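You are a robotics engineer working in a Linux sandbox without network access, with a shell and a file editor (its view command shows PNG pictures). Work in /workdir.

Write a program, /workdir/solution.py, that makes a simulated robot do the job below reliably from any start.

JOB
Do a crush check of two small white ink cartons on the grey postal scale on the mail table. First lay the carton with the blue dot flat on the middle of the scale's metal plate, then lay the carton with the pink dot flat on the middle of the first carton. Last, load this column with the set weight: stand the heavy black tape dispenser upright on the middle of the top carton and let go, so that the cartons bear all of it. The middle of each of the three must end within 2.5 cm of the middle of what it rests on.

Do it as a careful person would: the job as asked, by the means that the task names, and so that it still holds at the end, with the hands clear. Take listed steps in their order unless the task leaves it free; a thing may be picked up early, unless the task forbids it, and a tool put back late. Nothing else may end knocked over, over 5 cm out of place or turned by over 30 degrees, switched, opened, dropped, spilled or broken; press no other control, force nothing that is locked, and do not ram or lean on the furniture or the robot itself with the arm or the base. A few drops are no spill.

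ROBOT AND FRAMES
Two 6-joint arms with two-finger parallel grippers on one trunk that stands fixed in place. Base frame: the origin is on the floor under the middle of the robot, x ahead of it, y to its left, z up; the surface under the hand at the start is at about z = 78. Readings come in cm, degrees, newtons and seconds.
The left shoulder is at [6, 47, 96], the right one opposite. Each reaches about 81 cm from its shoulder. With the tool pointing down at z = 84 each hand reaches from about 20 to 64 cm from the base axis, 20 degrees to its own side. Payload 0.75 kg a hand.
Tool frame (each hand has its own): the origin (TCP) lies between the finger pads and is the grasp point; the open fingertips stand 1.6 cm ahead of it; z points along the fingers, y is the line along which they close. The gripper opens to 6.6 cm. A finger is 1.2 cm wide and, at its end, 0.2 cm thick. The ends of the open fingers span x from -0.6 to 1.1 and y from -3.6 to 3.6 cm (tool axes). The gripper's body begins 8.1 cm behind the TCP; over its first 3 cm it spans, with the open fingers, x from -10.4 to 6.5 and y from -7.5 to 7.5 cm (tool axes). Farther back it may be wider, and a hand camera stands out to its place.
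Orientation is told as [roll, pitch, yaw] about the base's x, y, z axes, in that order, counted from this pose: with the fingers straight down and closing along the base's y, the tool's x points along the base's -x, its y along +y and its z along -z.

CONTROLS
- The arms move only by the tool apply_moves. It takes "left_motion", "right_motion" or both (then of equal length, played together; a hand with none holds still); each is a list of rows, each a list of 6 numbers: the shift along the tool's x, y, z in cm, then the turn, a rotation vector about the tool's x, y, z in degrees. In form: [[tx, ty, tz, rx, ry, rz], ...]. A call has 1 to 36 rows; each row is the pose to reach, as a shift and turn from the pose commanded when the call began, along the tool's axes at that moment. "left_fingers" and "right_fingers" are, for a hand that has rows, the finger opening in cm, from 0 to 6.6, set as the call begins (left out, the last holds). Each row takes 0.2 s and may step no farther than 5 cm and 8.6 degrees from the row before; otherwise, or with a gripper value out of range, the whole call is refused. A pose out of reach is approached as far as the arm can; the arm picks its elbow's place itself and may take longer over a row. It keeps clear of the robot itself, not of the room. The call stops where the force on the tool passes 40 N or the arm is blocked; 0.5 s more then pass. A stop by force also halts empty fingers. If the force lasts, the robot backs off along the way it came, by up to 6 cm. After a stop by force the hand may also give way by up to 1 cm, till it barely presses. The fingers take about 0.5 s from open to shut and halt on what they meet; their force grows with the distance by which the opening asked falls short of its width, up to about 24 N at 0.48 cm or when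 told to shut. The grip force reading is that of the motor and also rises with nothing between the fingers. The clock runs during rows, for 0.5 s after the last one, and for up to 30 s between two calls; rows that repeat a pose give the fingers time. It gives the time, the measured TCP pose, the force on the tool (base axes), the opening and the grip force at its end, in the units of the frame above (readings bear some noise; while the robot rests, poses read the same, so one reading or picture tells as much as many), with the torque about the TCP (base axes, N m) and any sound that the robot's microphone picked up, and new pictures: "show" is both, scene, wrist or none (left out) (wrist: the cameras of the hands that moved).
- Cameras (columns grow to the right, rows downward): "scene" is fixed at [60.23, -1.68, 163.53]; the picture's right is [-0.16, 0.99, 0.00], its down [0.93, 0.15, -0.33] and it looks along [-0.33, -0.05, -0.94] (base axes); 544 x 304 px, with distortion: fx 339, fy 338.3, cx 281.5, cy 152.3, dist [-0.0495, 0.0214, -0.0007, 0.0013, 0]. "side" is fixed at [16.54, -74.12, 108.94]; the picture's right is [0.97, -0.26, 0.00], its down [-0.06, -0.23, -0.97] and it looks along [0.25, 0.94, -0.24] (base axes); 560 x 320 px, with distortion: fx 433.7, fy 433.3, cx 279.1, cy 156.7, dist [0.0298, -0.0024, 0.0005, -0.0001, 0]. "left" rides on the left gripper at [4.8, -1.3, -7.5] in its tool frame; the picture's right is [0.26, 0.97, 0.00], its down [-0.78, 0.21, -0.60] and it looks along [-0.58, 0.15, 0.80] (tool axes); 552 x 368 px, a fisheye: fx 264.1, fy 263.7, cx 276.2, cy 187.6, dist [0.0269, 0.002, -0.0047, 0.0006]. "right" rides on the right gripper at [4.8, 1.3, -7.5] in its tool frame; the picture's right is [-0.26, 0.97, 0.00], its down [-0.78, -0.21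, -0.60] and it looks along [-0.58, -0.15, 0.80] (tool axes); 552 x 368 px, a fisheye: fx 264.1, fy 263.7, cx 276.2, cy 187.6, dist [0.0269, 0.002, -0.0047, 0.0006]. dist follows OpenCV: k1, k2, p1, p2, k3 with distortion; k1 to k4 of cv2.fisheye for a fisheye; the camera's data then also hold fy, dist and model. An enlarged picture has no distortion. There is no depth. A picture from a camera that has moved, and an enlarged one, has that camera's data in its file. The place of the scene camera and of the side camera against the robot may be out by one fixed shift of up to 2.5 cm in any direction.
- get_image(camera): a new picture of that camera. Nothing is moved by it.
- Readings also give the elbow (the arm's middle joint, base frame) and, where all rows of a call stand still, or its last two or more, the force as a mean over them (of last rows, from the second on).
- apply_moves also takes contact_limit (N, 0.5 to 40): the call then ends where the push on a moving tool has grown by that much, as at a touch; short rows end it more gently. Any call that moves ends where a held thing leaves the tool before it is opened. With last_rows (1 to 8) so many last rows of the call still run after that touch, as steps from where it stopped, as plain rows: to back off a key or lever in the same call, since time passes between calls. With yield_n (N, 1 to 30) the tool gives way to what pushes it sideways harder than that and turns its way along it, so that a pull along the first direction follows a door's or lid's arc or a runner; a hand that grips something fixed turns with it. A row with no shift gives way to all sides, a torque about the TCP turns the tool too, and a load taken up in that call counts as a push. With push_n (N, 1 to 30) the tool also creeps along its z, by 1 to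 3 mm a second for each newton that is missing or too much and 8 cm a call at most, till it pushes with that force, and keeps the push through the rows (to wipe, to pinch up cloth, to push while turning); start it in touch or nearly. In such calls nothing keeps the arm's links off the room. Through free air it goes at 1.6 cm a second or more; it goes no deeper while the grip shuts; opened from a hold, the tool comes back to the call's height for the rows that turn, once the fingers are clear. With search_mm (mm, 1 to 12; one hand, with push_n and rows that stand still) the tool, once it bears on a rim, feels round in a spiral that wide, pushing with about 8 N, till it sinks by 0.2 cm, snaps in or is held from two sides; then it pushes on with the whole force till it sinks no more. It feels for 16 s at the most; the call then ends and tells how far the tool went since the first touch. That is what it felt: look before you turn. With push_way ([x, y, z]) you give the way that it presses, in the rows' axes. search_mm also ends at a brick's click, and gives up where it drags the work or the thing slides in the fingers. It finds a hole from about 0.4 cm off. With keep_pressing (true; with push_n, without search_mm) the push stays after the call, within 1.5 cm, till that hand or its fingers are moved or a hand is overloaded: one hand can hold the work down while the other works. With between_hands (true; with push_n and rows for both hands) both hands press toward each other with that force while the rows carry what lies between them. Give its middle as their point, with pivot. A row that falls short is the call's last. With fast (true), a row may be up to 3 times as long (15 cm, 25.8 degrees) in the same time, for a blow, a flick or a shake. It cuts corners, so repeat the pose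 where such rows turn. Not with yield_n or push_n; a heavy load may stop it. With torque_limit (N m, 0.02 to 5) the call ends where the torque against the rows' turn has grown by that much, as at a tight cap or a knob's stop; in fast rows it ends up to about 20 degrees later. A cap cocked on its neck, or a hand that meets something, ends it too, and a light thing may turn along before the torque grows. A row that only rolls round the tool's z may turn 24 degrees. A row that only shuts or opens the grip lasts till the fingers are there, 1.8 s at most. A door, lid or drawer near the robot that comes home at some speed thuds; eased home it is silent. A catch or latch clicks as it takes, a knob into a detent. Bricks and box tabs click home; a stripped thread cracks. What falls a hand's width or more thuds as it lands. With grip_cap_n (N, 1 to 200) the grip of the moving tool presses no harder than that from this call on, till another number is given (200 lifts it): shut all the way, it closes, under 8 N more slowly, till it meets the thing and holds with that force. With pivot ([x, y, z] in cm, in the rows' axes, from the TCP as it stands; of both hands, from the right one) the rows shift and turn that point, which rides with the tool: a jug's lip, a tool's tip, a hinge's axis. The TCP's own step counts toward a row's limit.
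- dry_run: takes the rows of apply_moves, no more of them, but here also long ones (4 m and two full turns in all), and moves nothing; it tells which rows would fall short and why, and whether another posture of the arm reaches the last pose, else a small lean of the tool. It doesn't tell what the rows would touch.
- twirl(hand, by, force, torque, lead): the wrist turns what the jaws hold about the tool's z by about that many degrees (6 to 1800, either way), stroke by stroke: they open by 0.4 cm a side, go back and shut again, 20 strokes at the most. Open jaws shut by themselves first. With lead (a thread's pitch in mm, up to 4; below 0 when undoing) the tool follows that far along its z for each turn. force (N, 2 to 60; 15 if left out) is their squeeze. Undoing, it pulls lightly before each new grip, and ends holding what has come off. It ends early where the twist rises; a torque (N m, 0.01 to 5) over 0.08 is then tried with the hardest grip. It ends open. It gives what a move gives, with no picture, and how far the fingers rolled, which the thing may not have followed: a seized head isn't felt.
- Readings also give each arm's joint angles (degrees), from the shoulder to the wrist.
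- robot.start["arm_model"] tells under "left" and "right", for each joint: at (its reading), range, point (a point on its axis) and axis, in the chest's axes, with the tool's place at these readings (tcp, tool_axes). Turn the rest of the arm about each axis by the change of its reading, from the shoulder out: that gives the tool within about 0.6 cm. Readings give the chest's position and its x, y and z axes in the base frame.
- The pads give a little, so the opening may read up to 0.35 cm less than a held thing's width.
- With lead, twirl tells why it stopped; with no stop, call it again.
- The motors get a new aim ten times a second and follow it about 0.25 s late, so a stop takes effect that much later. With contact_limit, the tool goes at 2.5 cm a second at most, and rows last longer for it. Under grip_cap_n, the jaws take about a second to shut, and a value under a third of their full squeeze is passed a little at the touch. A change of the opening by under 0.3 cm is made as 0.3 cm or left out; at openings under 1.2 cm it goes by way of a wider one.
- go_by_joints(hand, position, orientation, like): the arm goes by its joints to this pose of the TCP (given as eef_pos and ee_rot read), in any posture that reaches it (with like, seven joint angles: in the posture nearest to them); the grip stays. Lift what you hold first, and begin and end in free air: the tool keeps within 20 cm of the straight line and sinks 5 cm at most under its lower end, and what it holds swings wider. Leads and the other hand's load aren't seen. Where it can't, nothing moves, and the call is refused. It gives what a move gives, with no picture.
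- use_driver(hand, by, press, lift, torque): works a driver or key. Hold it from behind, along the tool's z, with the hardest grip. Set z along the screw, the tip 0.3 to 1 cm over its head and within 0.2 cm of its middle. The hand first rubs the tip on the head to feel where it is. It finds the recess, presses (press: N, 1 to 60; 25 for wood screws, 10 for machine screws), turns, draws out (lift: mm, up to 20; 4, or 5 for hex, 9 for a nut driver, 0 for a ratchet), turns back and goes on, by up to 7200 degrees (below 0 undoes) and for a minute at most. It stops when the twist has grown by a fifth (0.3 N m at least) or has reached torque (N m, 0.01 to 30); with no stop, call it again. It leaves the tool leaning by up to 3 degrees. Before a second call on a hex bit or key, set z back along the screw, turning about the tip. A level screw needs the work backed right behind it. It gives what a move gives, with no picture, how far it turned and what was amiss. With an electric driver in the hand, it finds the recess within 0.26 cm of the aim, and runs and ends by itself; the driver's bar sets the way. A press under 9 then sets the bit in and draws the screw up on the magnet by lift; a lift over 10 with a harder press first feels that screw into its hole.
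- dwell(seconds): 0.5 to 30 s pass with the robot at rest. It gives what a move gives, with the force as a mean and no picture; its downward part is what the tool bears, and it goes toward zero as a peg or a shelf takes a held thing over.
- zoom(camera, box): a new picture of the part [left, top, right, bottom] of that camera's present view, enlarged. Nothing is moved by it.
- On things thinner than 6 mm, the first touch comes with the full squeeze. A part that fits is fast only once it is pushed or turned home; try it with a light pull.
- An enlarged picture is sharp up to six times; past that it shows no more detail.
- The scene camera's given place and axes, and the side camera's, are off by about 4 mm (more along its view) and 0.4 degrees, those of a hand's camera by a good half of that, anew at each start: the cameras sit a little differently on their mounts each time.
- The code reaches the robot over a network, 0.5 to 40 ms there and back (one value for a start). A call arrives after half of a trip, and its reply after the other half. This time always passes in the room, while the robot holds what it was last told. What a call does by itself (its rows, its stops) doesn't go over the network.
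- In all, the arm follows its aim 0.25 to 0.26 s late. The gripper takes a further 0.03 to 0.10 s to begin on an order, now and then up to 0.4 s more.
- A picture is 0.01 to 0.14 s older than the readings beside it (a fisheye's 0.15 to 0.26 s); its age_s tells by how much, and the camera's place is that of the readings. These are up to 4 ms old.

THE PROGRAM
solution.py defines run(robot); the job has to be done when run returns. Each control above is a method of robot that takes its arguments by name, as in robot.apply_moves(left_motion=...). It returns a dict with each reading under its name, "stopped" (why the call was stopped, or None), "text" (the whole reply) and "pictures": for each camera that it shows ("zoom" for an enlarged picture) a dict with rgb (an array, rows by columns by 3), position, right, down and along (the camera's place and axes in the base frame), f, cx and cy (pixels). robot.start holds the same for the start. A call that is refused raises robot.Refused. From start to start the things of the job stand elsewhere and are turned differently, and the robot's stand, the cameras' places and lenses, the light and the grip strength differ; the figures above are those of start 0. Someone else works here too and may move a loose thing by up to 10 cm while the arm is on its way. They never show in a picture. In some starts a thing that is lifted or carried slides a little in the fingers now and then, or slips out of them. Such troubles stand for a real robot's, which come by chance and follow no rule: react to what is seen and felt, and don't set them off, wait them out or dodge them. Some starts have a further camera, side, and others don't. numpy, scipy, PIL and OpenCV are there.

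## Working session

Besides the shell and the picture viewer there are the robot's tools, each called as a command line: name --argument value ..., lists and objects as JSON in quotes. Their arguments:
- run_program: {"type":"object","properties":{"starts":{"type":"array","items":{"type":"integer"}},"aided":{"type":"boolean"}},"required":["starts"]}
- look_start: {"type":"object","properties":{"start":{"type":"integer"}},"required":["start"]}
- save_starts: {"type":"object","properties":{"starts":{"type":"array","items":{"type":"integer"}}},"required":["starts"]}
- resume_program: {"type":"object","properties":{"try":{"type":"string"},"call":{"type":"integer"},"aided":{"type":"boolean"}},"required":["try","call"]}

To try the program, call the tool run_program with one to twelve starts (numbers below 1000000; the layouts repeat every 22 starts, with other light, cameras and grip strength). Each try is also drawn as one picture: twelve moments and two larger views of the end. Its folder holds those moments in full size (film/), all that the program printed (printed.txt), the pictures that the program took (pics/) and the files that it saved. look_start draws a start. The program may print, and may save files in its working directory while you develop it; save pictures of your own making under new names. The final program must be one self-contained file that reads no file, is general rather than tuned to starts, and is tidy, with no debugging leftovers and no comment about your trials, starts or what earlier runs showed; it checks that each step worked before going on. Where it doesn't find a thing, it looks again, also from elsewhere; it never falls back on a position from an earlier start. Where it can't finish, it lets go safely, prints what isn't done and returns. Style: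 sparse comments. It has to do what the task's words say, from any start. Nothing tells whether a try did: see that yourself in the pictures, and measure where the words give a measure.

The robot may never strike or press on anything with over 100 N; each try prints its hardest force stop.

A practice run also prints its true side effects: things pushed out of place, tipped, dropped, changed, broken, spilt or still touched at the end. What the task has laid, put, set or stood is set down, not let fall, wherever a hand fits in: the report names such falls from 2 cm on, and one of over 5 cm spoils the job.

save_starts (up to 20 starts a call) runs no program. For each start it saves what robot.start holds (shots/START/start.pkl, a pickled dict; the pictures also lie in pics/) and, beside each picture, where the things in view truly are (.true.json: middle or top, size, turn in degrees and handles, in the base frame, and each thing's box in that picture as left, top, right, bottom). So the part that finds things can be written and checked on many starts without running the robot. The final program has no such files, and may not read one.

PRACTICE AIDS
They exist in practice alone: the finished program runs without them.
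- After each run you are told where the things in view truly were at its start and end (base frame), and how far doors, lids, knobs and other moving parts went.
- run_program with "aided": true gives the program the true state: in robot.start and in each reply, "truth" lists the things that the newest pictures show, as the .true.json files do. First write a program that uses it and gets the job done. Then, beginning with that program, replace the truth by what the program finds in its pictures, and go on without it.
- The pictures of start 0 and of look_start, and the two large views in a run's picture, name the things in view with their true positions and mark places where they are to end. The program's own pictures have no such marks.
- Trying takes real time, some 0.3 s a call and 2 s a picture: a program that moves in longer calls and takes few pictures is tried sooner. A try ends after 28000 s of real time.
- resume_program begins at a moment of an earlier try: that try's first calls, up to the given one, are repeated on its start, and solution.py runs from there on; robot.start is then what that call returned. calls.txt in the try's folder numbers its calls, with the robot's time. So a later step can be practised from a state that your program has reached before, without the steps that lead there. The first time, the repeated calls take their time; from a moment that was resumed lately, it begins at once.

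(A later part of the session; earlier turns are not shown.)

```bash
cd /workdir; ls; ls dev src; cat solution.py; wc -l dev/core.py; cat dev/override.py
```

```text
dev
pics
runs
shots
solution.py
src
start0
dev:
__pycache__
build.sh
cam.py
collect.py
core.py
core_safe1.py
data.py
dset.pkl
dviews.pkl
dviews.py
e1.py
ed.py
ex.sh
exp.py
exp2.py
exp3.py
exp4.py
kin.py
lg.sh
lib0.py
m1.png
m2.png
mkset.py
mont.py
mp.py
override.py
override_swing.py
rv.py
src_ctx1
src_ctx3
src_ctx4
src_ctx5
src_ctx6
src_ctx7
summ.py
t0.py
t1.py
t2.py
t3.py
t4.py
t5.py
t6.py
t7.py
t_d.py
t_ds.py
t_lay.py
t_load.py
t_plan.py
t_sc.py
t_sc2.py
t_scene.py
t_white.py
t_white2.py
t_wr.py
util.py
wrap.py

src:
a_geom.py
b_view.py
c_things.py
d_find.py
e_arm.py
f_plan.py
g_job.py
import sys; sys.path.insert(0,'/workdir/dev'); from wrap import run
1751 dev/core.py
def _exp(robot):
    for c in ('scene','left','right'):
        if c not in robot.start['pictures']: robot.start['pictures'][c]=robot.get_image(camera=c)['pictures'][c]
    job=Job(robot); JOB[0]=job
    r=[x for x in pickle.load(open('/workdir/runs/031_start115/views.pkl','rb')) if x['n']==128][0]
    for t in job.room.things[:3]: t.pose,t.lost=r['poses'][t.name],False
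    job.room.bound(); arm=job.arms[1]
    arm.error=np.r_[0,0,0,ERR]
    job.work_with(arm)
    base=flat(31.8,-5.8,78,-30)      # x along the length, -y toward the roll side
    def tip(d,h): return base@fingers_at(1.5,-d,h,90,25)
    job.travel(arm,tip(5,12))
    def show():
        arm.look(); t=ST['truth'].get('tape dispenser'); log('   TRUTH',t['centre'],t['yaw'],t['tilt'],t['_n'])
    show()
    arm.fingers(0); arm.move([tip(5,6.5)],1); arm.settle(tip(5,6.5),(.3,.3,.3)); arm.move([tip(5,4.6)],.7); arm.settle(tip(5,4.6),(.3,.3,.2))
    show()
    for d,h in ((3.5,4.6),(2.8,5.0),(2,5.5),(1.2,5.8),(0.4,5.9),(-.4,5.9),(-1.4,5.9),(-2.5,6.5),(-3.5,8),(-3.5,11)):
        arm.move([tip(d,h)],.7,learn=False); log('   tip',d,h,apply(inv(base)@arm.tool,TIP)); show()
ERR=[-1.5,-0.4,2.1]
core.run=_exp
```

```bash
cd /workdir/dev; sed -i 's/^ERR=.*/ERR=[-0.6,0.2,3.85]/' override.py; cat wrap.py; cat ex.sh; cat ed.py; ls ../runs | tail -20
```

```text
"""dev wrapper: logs what the core does, next to the truth where there is any"""
import sys,time,pickle,traceback,builtins
import numpy as np, core
from core import *
from util import tpose
np.set_printoptions(precision=2,suppress=True,linewidth=200)
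TN={'blue carton':'cyan ink box','pink carton':'magenta ink box','tape dispenser':'tape dispenser','scale':'postal scale pan'}
LOG=[None]; ST={'n':0,'truth':{}, 'depth':0,'t':0}
def log(*a): print(*a,file=LOG[0],flush=True)
def ps(T): return 'None' if T is None else f"({T[0,3]:.1f},{T[1,3]:.1f},{T[2,3]:.1f} y{yaw_of(T):.0f} t{tilt_of(T):.1f})"
def tr(name):
    t=ST['truth'].get(TN.get(name))
    if not t: return ''
    T=tpose(t); return f" TRUE({T[0,3]:.1f},{T[1,3]:.1f},{T[2,3]:.1f} y{yaw_of(T):.0f} t{t.get('tilt',0)})@{t['_n']}"
def hook(owner,name,after=None,before=None):
    f=getattr(owner,name)
    def g(*a,**k):
        if before: before(*a,**k)
        r=f(*a,**k)
        if after: after(r,*a,**k)
        return r
    setattr(owner,name,g)
def called(r,link,name,**k):
    ST['n']+=1; ST['t']=link.now['time']
    for t in r.get('truth',[]) or []: t['_n']=ST['n']; ST['truth'][t['name']]=t
    side='left' if 'left_motion' in k or k.get('hand')=='left' or k.get('camera')=='left' else 'right'
    if name in('zoom','get_image'): log(f"  #{ST['n']} {name} {k}"); return
    n=link.now
    log(f"  #{ST['n']} {n['time']:.1f}s {side[0]} {len(k.get(side+'_motion',[]))}r {np.array(n[side+'_eef_pos'])} F{np.array(n[side+'_ft_force'])} o{n[side+'_opening']:.2f} d{REACH-[a for a in JOB[0].arms if a.side==side][0].spare(tool_pose(n[side+'_eef_pos'],n[side+'_ee_rot'])):.0f}",r['stopped'] or '', *[l for l in r['text'].split('\n') if 'sound' in l.lower() or 'hear' in l.lower() or 'as far' in l])
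def searching(*a,**k): ST['depth']+=1
def searched(r,view,thing,area,z,*a,**k):
    ST['depth']-=1
    log(f"    search {thing.name} z{z:.1f}:",'None' if r is None else f"{ps(r.pose)} m{r.mark:.2f} r{r.rim:.2f} s{r.shown:.2f}",tr(thing.name))
def fitted(r,view,thing,*a,**k):
    if ST['depth']==0 and getattr(thing,'name','') in TN: log(f"    fit {thing.name}: {ps(r.pose)} m{r.mark:.2f} r{r.rim:.2f} s{r.shown:.2f}",tr(thing.name))
def bestfitted(r,view,thing,*a,**k):
    ST['depth']-=1
    if ST['depth']==0: log(f"    best {thing.name}:",'None' if r is None else f"{ps(r.pose)} m{r.mark:.2f} r{r.rim:.2f} t{r.tint:.1f} s{r.shown:.2f}",tr(thing.name))
def planned(m,job,*a):
    T=m.grip; tip=apply(T,TIP)
    log(f"plan {m.kind} {m.thing.name} {m.arm.side} x{tip[0]:.1f} z{tip[2]:.1f} p{np.degrees(np.arccos(-T[2,2])):.0f} h{yaw_of(T@TOOL_DOWN):.0f} c{m.cost:.1f} from {ps(m.thing.pose)} to {ps(m.goal)}")
VIEWS=[]
def looked(v,arm,*a):
    VIEWS.append(dict(n=ST['n'],side=arm.side,tool=arm.tool,axes=v.axes,position=v.position,opening=arm.read('opening'),load=arm.load and arm.load.name,held=arm.held,truth=dict(ST['truth']),poses={t.name:t.pose for t in JOB[0].room.things}))
JOB=[None]
def install():
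    hook(Link,'call',called); hook(core,'search',searched,searching); hook(core,'search_aslant',searched,searching); hook(core,'fit',fitted); hook(core,'best_fit',bestfitted,searching); hook(Job,'plan',planned); hook(Arm,'look',looked)
    hook(Job,'__init__',lambda r,job,*a: JOB.__setitem__(0,job))
    hook(Arm,'straighten',lambda r,arm,*a: log('    error',arm.side,arm.error[3:],'->',ps(r),'mount',arm.mount[:3,3],f'{arm.mount_quality:.2f}'))
    hook(Job,'measure_load',lambda r,arm,*a: log('    load',r,'moved',(arm.held-ST['held'])[:3,3],turn_of(arm.held@inv(ST['held']))),lambda arm,*a: ST.__setitem__('held',arm.held)); Job.measure_load=staticmethod(Job.measure_load)
    hook(Arm,'touch_down',lambda r,arm,target,*a: log('    touch',r,f'{arm.tool[2,3]-target[2,3]:.2f}','miss',arm.miss(target),'lag',arm.lag.round(1).tolist()))
    hook(Arm,'fingers',None,lambda arm,o,**k: log('  fingers',o))
    for n in ('survey','find_plate','approach','line_up','take','set_down','pull','recover','check_support','lift','put_aside','lower_and_let_go','finish'):
        hook(Job,n,None,lambda *a,n=n,**k: log(n.upper()))
    core.print=lambda *a: (log('PRINT',*a),builtins.print(*a))
def run(robot):
    LOG[0]=open('log.txt','w'); ST.update(n=0,truth={},depth=0); VIEWS.clear()
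    if not getattr(core,'_hooked',0): install(); core._hooked=1
    for t in robot.start.get('truth',[]) or []: t['_n']=0; ST['truth'][t['name']]=t
    t0=time.time()
    try: core.run(robot)
    except Exception: traceback.print_exc(limit=-3); log(traceback.format_exc())
    pickle.dump(VIEWS,open('views.pkl','wb'))
    log(f"real {time.time()-t0:.0f}s"); LOG[0].close()
import os
if os.path.exists('/workdir/dev/override.py'): exec(open('/workdir/dev/override.py').read())
#!/bin/sh
# ex.sh RUN START pattern nth before after
f=/workdir/runs/$(printf %03d $1)_start$2/log.txt
n=$(grep -n "$3" $f | sed -n "$4p" | cut -d: -f1); a=$((n-$5)); [ $a -lt 1 ] && a=1
sed -n "$a,$((n+$6))p" $f | sed -E 's/ +/ /g; s/\[ /[/g; s/ \]/]/g; s/\(the readings.*//; s/; the commanded.*//; s/tape dispenser/disp/g; s/ carton//g; s/ mount.*//; s/ lag \[.*//; s/stopped in row/STOP/; s/: the force on.*/ F/; s/\{.camera.: //; s/, .box.*//' | cut -c1-140
C,B,D,A,P,J=('/workdir/src/'+n for n in('c_things.py','b_view.py','d_find.py','e_arm.py','f_plan.py','g_job.py'))
def sub(f,a,b,n=1):
    s=open(f).read(); assert s.count(a)>=1,(f,a); open(f,'w').write(s.replace(a,b) if n==0 else s.replace(a,b,n))
def between(f,a,b,new):
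    s=open(f).read(); i=s.index(a); j=s.index(b,i) if b else len(s); open(f,'w').write(s[:i]+new+s[j:])
030_start118
030_start119
030_start120
030_start121
031_start115
032_start115
033_start115
034_start115
035_start122
035_start123
035_start124
035_start125
035_start126
035_start127
035_start128
035_start129
035_start130
035_start131
035_start132
035_start133
```

```bash
cd /workdir/src; cat a_geom.py b_view.py c_things.py
```

```text
"""Crush check: stack two ink cartons on the postal scale and load them with the tape dispenser.

Lengths are in cm, angles in degrees, poses are 4x4 matrices. The frame of a thing has its
origin under its middle, x along its length and z up.
"""
import copy
from contextlib import suppress
from itertools import product

import cv2
import numpy as np
from scipy.spatial.transform import Rotation

TABLE = 78.0
UP = np.array([0.0, 0.0, 1.0])
TOOL_DOWN = np.diag([-1.0, 1.0, -1.0, 1.0])
TIP = np.array([0.35, 0.0, 1.55])
PADS = np.array([0.35, 0.0, 0.6])


# ---------------------------------------------------------------- geometry

def pose(position=(0, 0, 0), turn=(0, 0, 0)):
    T = np.eye(4)
    T[:3, :3] = Rotation.from_rotvec(turn, degrees=True).as_matrix()
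    T[:3, 3] = position
    return T


def flat(x, y, z, yaw):
    return pose((x, y, z), (0, 0, yaw))


def fingers_at(x, y, z, heading, pitch):
    """The tool pose with its fingertips at a point, leaning forward along the heading."""
    return flat(x, y, z, heading) @ pose(turn=(0, -pitch, 0)) @ TOOL_DOWN @ pose(-TIP)


def pitch_of(tool):
    return np.degrees(np.arcsin(-tool[2, 0]))


def leaning(tool, pitch):
    return fingers_at(*apply(tool, TIP), yaw_of(tool @ TOOL_DOWN), pitch)


def raised(T, height):
    return pose((0, 0, height)) @ T


def inv(T):
    return np.linalg.inv(T)


def apply(T, points):
    return np.asarray(points, float) @ T[:3, :3].T + T[:3, 3]


def unit(v):
    return v / (np.linalg.norm(v, axis=-1, keepdims=True) + 1e-12)


def turn_of(R):
    return Rotation.from_matrix(R[:3, :3]).as_rotvec(degrees=True)


def yaw_of(T):
    return np.degrees(np.arctan2(T[1, 0], T[0, 0]))


def tilt_of(T):
    return np.degrees(np.arccos(np.clip(T[2, 2], -1, 1)))


def levelled(T, z=None):
    return flat(T[0, 3], T[1, 3], T[2, 3] if z is None else z, yaw_of(T))


def apart(A, B):
    return np.linalg.norm(A[:2, 3] - B[:2, 3])


def level_shift(A, B):
    """The shift that brings B under or over A."""
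    return pose((A - B)[:3, 3] * (1, 1, 0))


def nudged(T, step):
    """T shifted by step[:3] and turned about its own origin by step[3:], in base axes."""
    N = pose(turn=step[3:]) @ T
    N[:3, 3] = T[:3, 3] + step[:3]
    return N


def difference(A, B):
    """The step for which nudged(B, step) is A."""
    return np.r_[A[:3, 3] - B[:3, 3], turn_of(A[:3, :3] @ B[:3, :3].T)]


def between(A, B, shares):
    step = difference(B, A)
    return [nudged(A, step * share) for share in shares]


def wrapped(angle, period=360):
    return (angle + period / 2) % period - period / 2


def round_about(T, size):
    x, y = T[:2, 3]
    return x - size, x + size, y - size, y + size


def box_points(low, high, spacing=1.3):
    axes = [np.linspace(a, b, int((b - a) / spacing) + 2) for a, b in zip(low, high)]
    grid = np.stack(np.meshgrid(*axes), -1).reshape(-1, 3)
    return grid[box_distance(grid, low, high) > -1e-6]


def box_distance(points, low, high):
    d = np.maximum(np.asarray(low) - points, points - np.asarray(high))
    return np.linalg.norm(np.maximum(d, 0), axis=-1) + np.minimum(d.max(-1), 0)


def along(corners, spacing):
    """Evenly spaced points of a polyline, and its tangents there."""
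    corners = np.asarray(corners, float)
    points, tangents = [], []
    for a, b in zip(corners[:-1], corners[1:]):
        n = max(1, round(np.linalg.norm(b - a) / spacing))
        points.append(a + (b - a) * ((np.arange(n) + 0.5) / n)[:, None])
        tangents.append(np.tile(unit(b - a), (n, 1)))
    return np.vstack(points), np.vstack(tangents)


def rectangle(x0, x1, y0, y1, z):
    return [(x0, y0, z), (x1, y0, z), (x1, y1, z), (x0, y1, z), (x0, y0, z)]


# ---------------------------------------------------------------- pictures

class View:
    """A picture with its camera; `near` for that of a hand. White is taken from the light parts unless given."""

    def __init__(self, picture, near=False, white=None):
        self.near = near
        self.rgb = np.asarray(picture["rgb"], np.float32)
        u, _, v = np.linalg.svd(np.array([picture[k] for k in ("right", "down", "along")], float).T)
        self.axes, self.position = u @ v, np.array(picture["position"], float)
        self.focal = np.array([picture["f"], picture.get("fy", picture["f"])])
        self.centre = np.array([picture["cx"], picture["cy"]])
        self.fisheye = picture.get("model") == "fisheye"
        self.dist = np.array(picture.get("dist", np.zeros(5)), float)
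        self.open = np.zeros(self.rgb.shape[:2], np.uint8)
        self.open[3:-3, 3:-3] = 1
        if self.fisheye:
            v, u = np.indices(self.open.shape)
            self.open[np.hypot(u - self.centre[0], v - self.centre[1]) > 1.07 * self.focal[0]] = 0
        self.past_fingers, self.to_tool, self.opening = np.ones_like(self.open), np.eye(4), 0.0
        if white is None:
            grey = self.rgb.mean(-1)
            light = self.rgb[(grey > np.percentile(grey, 70)) & (self.rgb.max(-1) < 254)]
            white = np.median(light, 0) if len(light) > 500 else np.ones(3)
        self.white = white
        self.rgb = self.rgb * (white.mean() / white).astype(np.float32)

    def project(self, points):
        x, y, z = np.moveaxis((np.asarray(points, float) - self.position) @ self.axes, -1, 0)
        if self.fisheye:
            r = np.hypot(x, y) + 1e-9
            t = np.minimum(np.arctan2(r, z), 1.5)
            gain = t * np.polyval(np.r_[self.dist[3::-1], 1], t * t) / r
            return np.stack([x * gain, y * gain], -1) * self.focal + self.centre
        z = np.maximum(z, 0.1)
        x, y = np.clip(x / z, -3, 3), np.clip(y / z, -3, 3)
        k1, k2, p1, p2, k3 = self.dist
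        r2 = x * x + y * y
        gain = 1 + r2 * (k1 + r2 * (k2 + r2 * k3))
        return np.stack([x * gain + 2 * p1 * x * y + p2 * (r2 + 2 * x * x),
                         y * gain + 2 * p2 * x * y + p1 * (r2 + 2 * y * y)], -1) * self.focal + self.centre

    def colours(self, pixels):
        return cv2.remap(self.rgb, pixels.astype(np.float32), None, cv2.INTER_LINEAR, borderMode=cv2.BORDER_REPLICATE)

    def shows(self, pixels, points=None):
        """Whether the pixels are in view. The fingers hide none of the given points that lie between them."""
        u, v = np.moveaxis(np.rint(pixels).astype(int), -1, 0)
        at = np.clip(v, 0, self.open.shape[0] - 1), np.clip(u, 0, self.open.shape[1] - 1)
        past = self.past_fingers[at] > 0
        if points is not None:
            past |= abs(apply(self.to_tool, points)[..., 1]) < self.opening / 2 - 0.5
        return past & (self.open[at] > 0)

    def sample(self, points):
        """The median colour at those of the points that are in view."""
        pixels = self.project(points)
        pixels = pixels[self.shows(pixels, points)]
        return np.median(self.colours(pixels[None])[0], 0) if len(pixels) else np.zeros(3)

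    def hide(self, mask, corners):
        """Clear the part of a mask that a convex body covers."""
        corners = np.asarray(corners, float)
        t = np.linspace(0, 1, 5)[:, None, None, None]
        pixels = self.project((corners[:, None] * t + corners[None] * (1 - t)).reshape(-1, 3))
        hull = cv2.convexHull(np.rint(pixels).astype(np.int32))
        cv2.fillConvexPoly(mask, hull, 0)
        cv2.polylines(mask, [hull], True, 0, 8)

    def hide_fingers(self, tool, opening):
        self.to_tool, self.opening = inv(tool), opening
        for side in (-1, 1):
            root = [(x, side * (opening / 2 + 0.5), -7) for x in (-2.5, 2.5)]
            self.hide(self.past_fingers, apply(tool, finger_points(side, opening, (0, 5.7)) + root))

    def without(self, bodies):
        view = copy.copy(self)
        view.open = self.open.copy()
        for corners in bodies:
            view.hide(view.open, corners)
        return view

    def move(self, T):
        self.axes, self.position = T[:3, :3] @ self.axes, apply(T, self.position)
        self.to_tool = self.to_tool @ inv(T)

    def box_round(self, points, margin=12):
        pixels = self.project(points)
        size = self.open.shape[::-1]
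        box = np.clip([pixels.min(0) - margin, pixels.max(0) + margin], 0, size).astype(int)
        return box.ravel().tolist() if (box[1] - box[0]).min() > 20 else None

    def pixels_per_cm(self, point):
        return self.focal[0] / np.linalg.norm(point - self.position)


# ---------------------------------------------------------------- the things

ANY = (0.0, 0.0, 0.0)
DARKER = (-1 / 3, -1 / 3, -1 / 3)
LIGHTER = (1 / 3, 1 / 3, 1 / 3)
YELLOWER = (0.5, 0.5, -1.0)


class Edges:
    """Points on edges of a thing; `inner` is the colour that the inner side has more of."""

    def __init__(self, name, points, tangents, outward, inner, weight=1.0):
        self.name, self.points, self.tangents, self.outward = name, points, tangents, outward
        self.inner, self.weight = inner, weight

    def only(self, keep):
        return Edges(self.name, self.points[keep], self.tangents[keep], self.outward[keep], self.inner, self.weight)


def painted(name, corners, spacing, inner, weight=1.0):
    """The border of a patch on a top face, given anticlockwise."""
    points, tangents = along(corners, spacing)
    return Edges(name, points, tangents, np.cross(tangents, UP), inner, weight)


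class Thing:
    """A known shape. `pose` is where it was last seen; `lost` tells that it has to be looked for.

    Its edges may be out by `blur` pixels. A sighting counts from the quality `sure` on.
    A thing to be carried has `holds` (the tool's pose on it, with a cost), the height `lip` that the
    fingertips pass, the reach that the arm should have to `spare`, and the `swings` it may make in the fingers.
    """
    sure, certain, blur = 0.55, 0.85, 1.0
    reaches = (0.9, 0.7, 0.5, 0.35, 0.25, 0.15, 0.15)
    mark_at = 0.0

    def __init__(self, name):
        self.name, self.pose, self.lost, self.fell = name, None, True, False

    def tint(self, view, T):
        """From 0 to 1: whether the picture has the thing's colours at this pose."""
        return 1.0

    def clear(self, points, eye):
        """Whether the lines of sight through the points miss the thing."""
        steps = np.sinh(np.linspace(-3, 3, 31))
        return self.distance(points[:, None] + unit(points - eye)[:, None] * steps[:, None]).min(1) > 0

    def outline(self, name, lines, radius, eye, inner, weight=1.0, knobs=()):
        """The parts of rounded edges and corners (knobs) that stand against the background."""
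        points, tangents = (np.vstack(part) for part in zip(*(along(line, 0.5) for line in lines)))
        across = np.abs((unit(points - eye) * tangents).sum(1)) < 0.85
        points, side = points[across], unit(np.cross(tangents, points - eye))[across]
        points, outward = np.vstack([points, points]), np.vstack([side, -side])
        for knob in knobs:
            a = np.arange(12)[:, None] * np.pi / 6
            u = unit(np.cross(knob - eye, (0.3, 0.9, 0.1)))
            outward = np.vstack([outward, u * np.cos(a) + np.cross(unit(knob - eye), u) * np.sin(a)])
            points = np.vstack([points, np.tile(knob, (12, 1))])
        points = points + radius * outward
        edges = Edges(name, points, np.cross(outward, unit(points - eye)), outward, inner, weight)
        return edges.only(self.clear(points + 0.08 * outward, eye))

    def hull(self, spacing=99):
        x, y, z = self.size
        return box_points((-x / 2, -y / 2, 0), (x / 2, y / 2, z), spacing)

    def top(self):
        return self.pose @ pose((0, 0, self.size[2]))

    def off(self, T, height):
        """A pose moved away from the thing along its upright axis."""
        return pose(height * self.pose[:3, 2]) @ T

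    def surroundings(self, size):
        """The area round its mark."""
        return round_about(self.pose @ pose((self.mark_at, 0, 0)), size)

    def under(self, point):
        return (abs(apply(inv(self.pose), point)[:2]) < np.array(self.size[:2]) / 2).all()


class Dot:
    """The coloured dot of a carton by itself."""
    reaches, blur = (1.0, 0.6, 0.3), 1.0

    def __init__(self, colour):
        a = np.linspace(0, 2 * np.pi, 49)
        self.colour = np.float32(colour)
        inner = 0.7 * np.maximum(self.colour, 0) - (0, 1, 0)
        self.circle = painted("mark", np.c_[1.8 * np.cos(a), 1.8 * np.sin(a), np.full(49, 2.4)], 1, inner)

    def edges(self, eye):
        return [self.circle]

    def tint(self, view, T):
        inside, outside = (view.sample(apply(T, self.circle.points * (k, k, 1))) for k in (0.65, 1.35))
        return np.clip(np.log((inside + 20) / (outside + 20)) @ self.colour / (0.08 if view.near else 0.03), 0, 1)


class Carton(Thing):
    size = (9.0, 6.0, 2.4)
    mark_height = 2.4
    lip, look_height, spare, heavy = 2.4, 3.0, 2.5, False
    swings = (12, -12, 25, -25, 40, -40)
    holds = [(flat(0, 0, 0, heading) @ fingers_at(x, 0, z, 0, pitch), 0.9 * abs(x - 0.3) + (z - 0.6) + ((pitch - 18) / 20) ** 2)
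             for x, z, heading, pitch in product((0.3, -0.3, -1.1, -2, 1.1, 2), (0.6, 1.0), (0, 180), (10, 20, 28, 35))]

    def __init__(self, name, colour):
        super().__init__(name)
        self.dot = Dot(colour)
        self.tint = self.dot.tint

    def distance(self, points):
        return box_distance(points, (-4.5, -3, 0), (4.5, 3, 2.4))

    def edges(self, eye):
        foot = [rectangle(-4.5, 4.5, -3, 3, 0)]
        return [self.dot.circle,
                painted("rim", rectangle(-4.5, 4.5, -3, 3, 2.4), 0.35, ANY),
                self.outline("foot", foot, 0, eye, ANY, 0.2)]

    def likeness(self, plan):
        """How much each place of a plan view looks like the thing, and how it would be turned."""
        light = np.log(plan.rgb + 20)
        disc = plan.mean(light, lambda x, y: np.hypot(x, y) < 1.45)
        ring = [plan.mean(light, lambda x, y: (abs(np.hypot(x, y) - 2.45) < 0.3) & (np.cos(np.arctan2(y, x) - a) > 0.8))
                for a in np.arange(6) * np.pi / 3]
        darker = np.sort((ring - disc)[..., 1], 0)
        tinted = np.sort((disc - ring) @ self.dot.colour, 0)
        even = darker[1] - 0.5 * (darker[-2] - darker[1])
        return np.sqrt(np.clip(even, 0, 0.5) * np.clip(tinted[1], 0, 0.5)), np.zeros_like(even)

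    def guesses(self, view, mark, slack):
        """Poses to try, given the likely pose of the thing's mark."""
        dot = fit(view, self.dot, mark, mark, (3, 3, slack[2], 0.1, 0.1, 0.1))
        first = 0 if self.pose is None else yaw_of(self.pose)
        return [flat(*dot.pose[:3, 3], first + turn) for turn in range(0, 180, 20) if dot.mark > 0.4]


class Tape:
    """The yellow tape of the dispenser by itself."""
    reaches, blur = (2.5, 1.8, 1.2, 0.8, 0.5), 1.0

    def __init__(self, dispenser):
        self.edges, self.tint = dispenser.tape_edges, dispenser.tint


class Dispenser(Thing):
    size = (15.0, 5.8, 7.2)
    sure, certain, blur = 0.56, 0.8, 2.0
    mark_height = 6.5
    lip, look_height, spare, heavy = 4.3, 7.3, 5.5, True
    swings = ()
    # From the cutter's end, a leaning hand has the cutter right in front of its camera.
    holds = [(fingers_at(x, 0, z, heading, pitch), 1.2 * abs(x - 0.4) + 0.8 * (z - 0.7) + (0.15 if heading else 0.02) * abs(pitch - 12))
             for x, z, heading, pitch in product((0.4, -0.4, 1.2), (0.7, 1.3, 2.0), (0, 180), (4, 12, 20, 28, 35))]
    half, rounding = 2.88, 0.5
    wall = np.array([(-7.0, 0.5), (-7.0, 2.26), (-6.5, 3.07), (-5.2, 3.86), (-4.0, 4.56), (-3.2, 4.71),
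                     (-2.4, 4.41), (-1.4, 3.96), (-0.3, 3.43), (1.0, 3.08), (2.3, 2.92), (3.7, 2.82),
                     (5.0, 3.3), (5.75, 4.3), (6.15, 5.25), (7.0, 5.25), (7.0, 0.5)])
    roll = (-2.75, 3.89, 3.33)
    tape_end = (6.6, 5.8)
    tape_half = 0.99

    def distance(self, points):
        x, y, z = np.moveaxis(points, -1, 0)
        top = self.wall[1:-1]
        slope = np.interp(x, (top[1:, 0] + top[:-1, 0]) / 2, np.diff(top[:, 1]) / np.diff(top[:, 0]))
        above = (z - np.interp(x, *top.T)) / np.hypot(1, slope)
        r = self.rounding
        d = np.stack([abs(x) - self.wall[-1, 0], abs(y) - self.half + r, np.maximum(above, self.wall[0, 1] - z)], -1)
        body = np.linalg.norm(np.maximum(d, 0), axis=-1) + np.minimum(d.max(-1), 0) - r
        from_hub = np.hypot(x - self.roll[0], z - self.roll[1])
        roll = np.maximum(from_hub - self.roll[2], abs(y) - self.tape_half)
        hub = np.maximum(from_hub - 1.5, abs(y) - 2.3)
        return np.minimum(body, np.minimum(roll, hub))

    def tape(self, y, eye):
        """Those points along the tape, from the cutter back over the roll, that face the eye; and their tangents."""
        (cx, cz, r), (ex, ez) = self.roll, self.tape_end
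        a = np.linspace(np.arctan2(ez - cz, ex - cx) + np.arccos(r / np.hypot(ex - cx, ez - cz)), 3.0, 14)
        path = np.vstack([[ex, ez], np.c_[cx + r * np.cos(a), cz + r * np.sin(a)]])
        spacing = np.clip(0.03 * (np.hypot(eye[0] - cx, eye[2] - cz) - r), 0.08, 0.35)
        points, tangents = along(np.insert(path, 1, y, axis=1), spacing)
        facing = (np.cross(tangents, (0, 1, 0)) * unit(points - eye)).sum(1) > 0.2
        return points[facing], tangents[facing]

    def edges(self, eye):
        side = self.half - self.rounding
        loop = np.vstack([self.wall, self.wall[:1]])
        lines = [np.insert(loop, 1, y, axis=1) for y in (-side, side)]
        lines += [[(x, -side, z), (x, side, z)] for x, z in self.wall[[0, -1]]]
        knobs = [np.array([x, y, z]) for x, z in self.wall[[0, 1, 2, -3, -2, -1]] for y in (-side, side)]
        return [self.outline("rim", lines, self.rounding, eye, DARKER, 0.7, knobs)] + self.tape_edges(eye)

    def tape_edges(self, eye):
        (cx, cz, r), (ex, ez), h = self.roll, self.tape_end, self.tape_half
        edges = []
        for s in (-1, 1):
            points, tangents = self.tape(s * h, eye)
            sight = unit(points - eye)
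            beside = points[:, [0, 2]] + sight[:, [0, 2]] * (0.3 / np.maximum(abs(sight[:, 1:2]), 0.1))
            on_roll = (s * sight[:, 1] < 0.02) & (np.hypot(*(beside - (cx, cz)).T) < r + 0.7)
            edges.append(Edges("mark", points, tangents, np.tile((0.0, s, 0.0), (len(points), 1)), YELLOWER).only(~on_roll))
        across = np.linspace(-0.8 * h, 0.8 * h, 6)[:, None] * (0, 1, 0)
        toward, spread = np.arctan2(eye[2] - cz, eye[0] - cx), np.arccos(min(1.0, r / np.hypot(eye[0] - cx, eye[2] - cz)))
        back, front = (np.array([np.cos(a), 0.0, np.sin(a)]) for a in (toward + spread, toward - spread))
        ends = [((cx, 0, cz) + r * back, back)] if back[0] < -0.3 else []
        ends += [((cx, 0, cz) + r * front, front)] if front[0] < 0.15 else [((ex, 0, ez), (1.0, 0.0, 0.0))]
        return edges + [Edges("end", point + across, np.tile((0.0, 1.0, 0.0), (6, 1)), np.tile(outward, (6, 1)), YELLOWER)
                        for point, outward in ends]

    def tint(self, view, T):
        eye = apply(inv(T), view.position)
        if self.distance(eye) < 4:
            return 1.0
        tape = view.sample(apply(T, self.tape(0, eye)[0]))
        wall = view.sample(apply(T, np.vstack([np.insert(self.wall[1:-3], 1, y, axis=1) for y in (-2.4, 2.4)])))
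        return np.clip((tape - wall) @ YELLOWER / (tape.mean() + 60) / 0.1, 0, 1) * (wall.mean() < tape.mean())

    def likeness(self, plan):
        yellow = plan.rgb @ np.float32(YELLOWER)
        grey = plan.rgb.mean(-1)

        def score(yaw):
            def part(image, x0, x1, y0, y1):
                return plan.mean(image, lambda x, y: (x > x0) & (x < x1) & (y > y0) & (y < y1), yaw)
            strip = np.minimum(part(yellow, -5, 0, -0.7, 0.7), part(yellow, 0, 5, -0.7, 0.7))
            light = part(grey, -5, 5, -0.7, 0.7)
            flanks = [(-5, 5, -2.3, -1.3), (-5, 5, 1.3, 2.3)]
            beside = np.maximum(*(part(yellow, *f) for f in flanks))
            dark = np.minimum(*(part(grey, *f) for f in flanks))
            return (strip - beside) / (light + 60) * np.clip(3 * (1 - dark / (light + 1)), 0, 1)

        return plan.best_turn(score, np.arange(0, 180, 9))

    def guesses(self, view, mark, slack):
        for s, half in product((0, 2.5, -2.5), (0, 180)):
            T = mark @ flat(0, 0, 0, half) @ pose((s, 0, 0))
            yield fit(view, Tape(self), T, T, (5, 5, 0.1, 0.1, 0.1, 20)).pose


class Scale(Thing):
    """Its origin lies under the middle of the plate, with the panel toward -x."""
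    size = (18.0, 20.0, 4.4)
    sure, certain = 0.65, 0.75
    reaches = (2.2, 1.8, 1.5, 1.2) + Thing.reaches
    mark_at, mark_height = -12.2, 3.1
    display = (-13.45, -10.95, -3.2, 3.2)

    def distance(self, points):
        body = box_distance(points, (-14.3, -9.3, 0.7), (8.3, 9.3, 2.3)) - 0.7
        buttons = box_distance(points, (-13.7, -9, 2), (-10.7, 9, 4))
        return np.min([body, buttons, box_distance(points, (-9, -10, 3.9), (9, 10, 4.4))], 0)

    def edges(self, eye):
        lines = [rectangle(-14.3, 8.3, -9.3, 9.3, z) for z in (0.7, 2.3)]
        return [painted("mark", rectangle(*self.display, self.mark_height), 0.4, LIGHTER),
                painted("rim", rectangle(-9, 9, -10, 10, 4.4), 0.8, ANY),
                self.outline("foot", lines, 0.7, eye, DARKER, 0.3)]

    def likeness(self, plan):
        grey = np.log(plan.rgb.mean(-1) + 15)

        def score(yaw):
            def part(x0, x1, y0, y1):
                return plan.mean(grey, lambda x, y: (x > x0) & (x < x1) & (y > y0) & (y < y1), yaw)
            lit = np.minimum(part(-1, 1, -2.9, 0), part(-1, 1, 0, 2.9))
            panel = np.max([part(-2.3, -1.5, -3, 3), part(1.5, 2.3, -3, 3),
                            part(-1.2, 1.2, -4.5, -3.5), part(-1.2, 1.2, 3.5, 4.5)], 0)
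            return lit - panel

        return plan.best_turn(score, np.arange(0, 180, 9))

    def guesses(self, view, mark, slack):
        return [mark @ flat(0, 0, 0, half + turn) @ pose((-self.mark_at, 0, 0)) for turn in (0, -6, 6, -12, 12) for half in (0, 180)]
```

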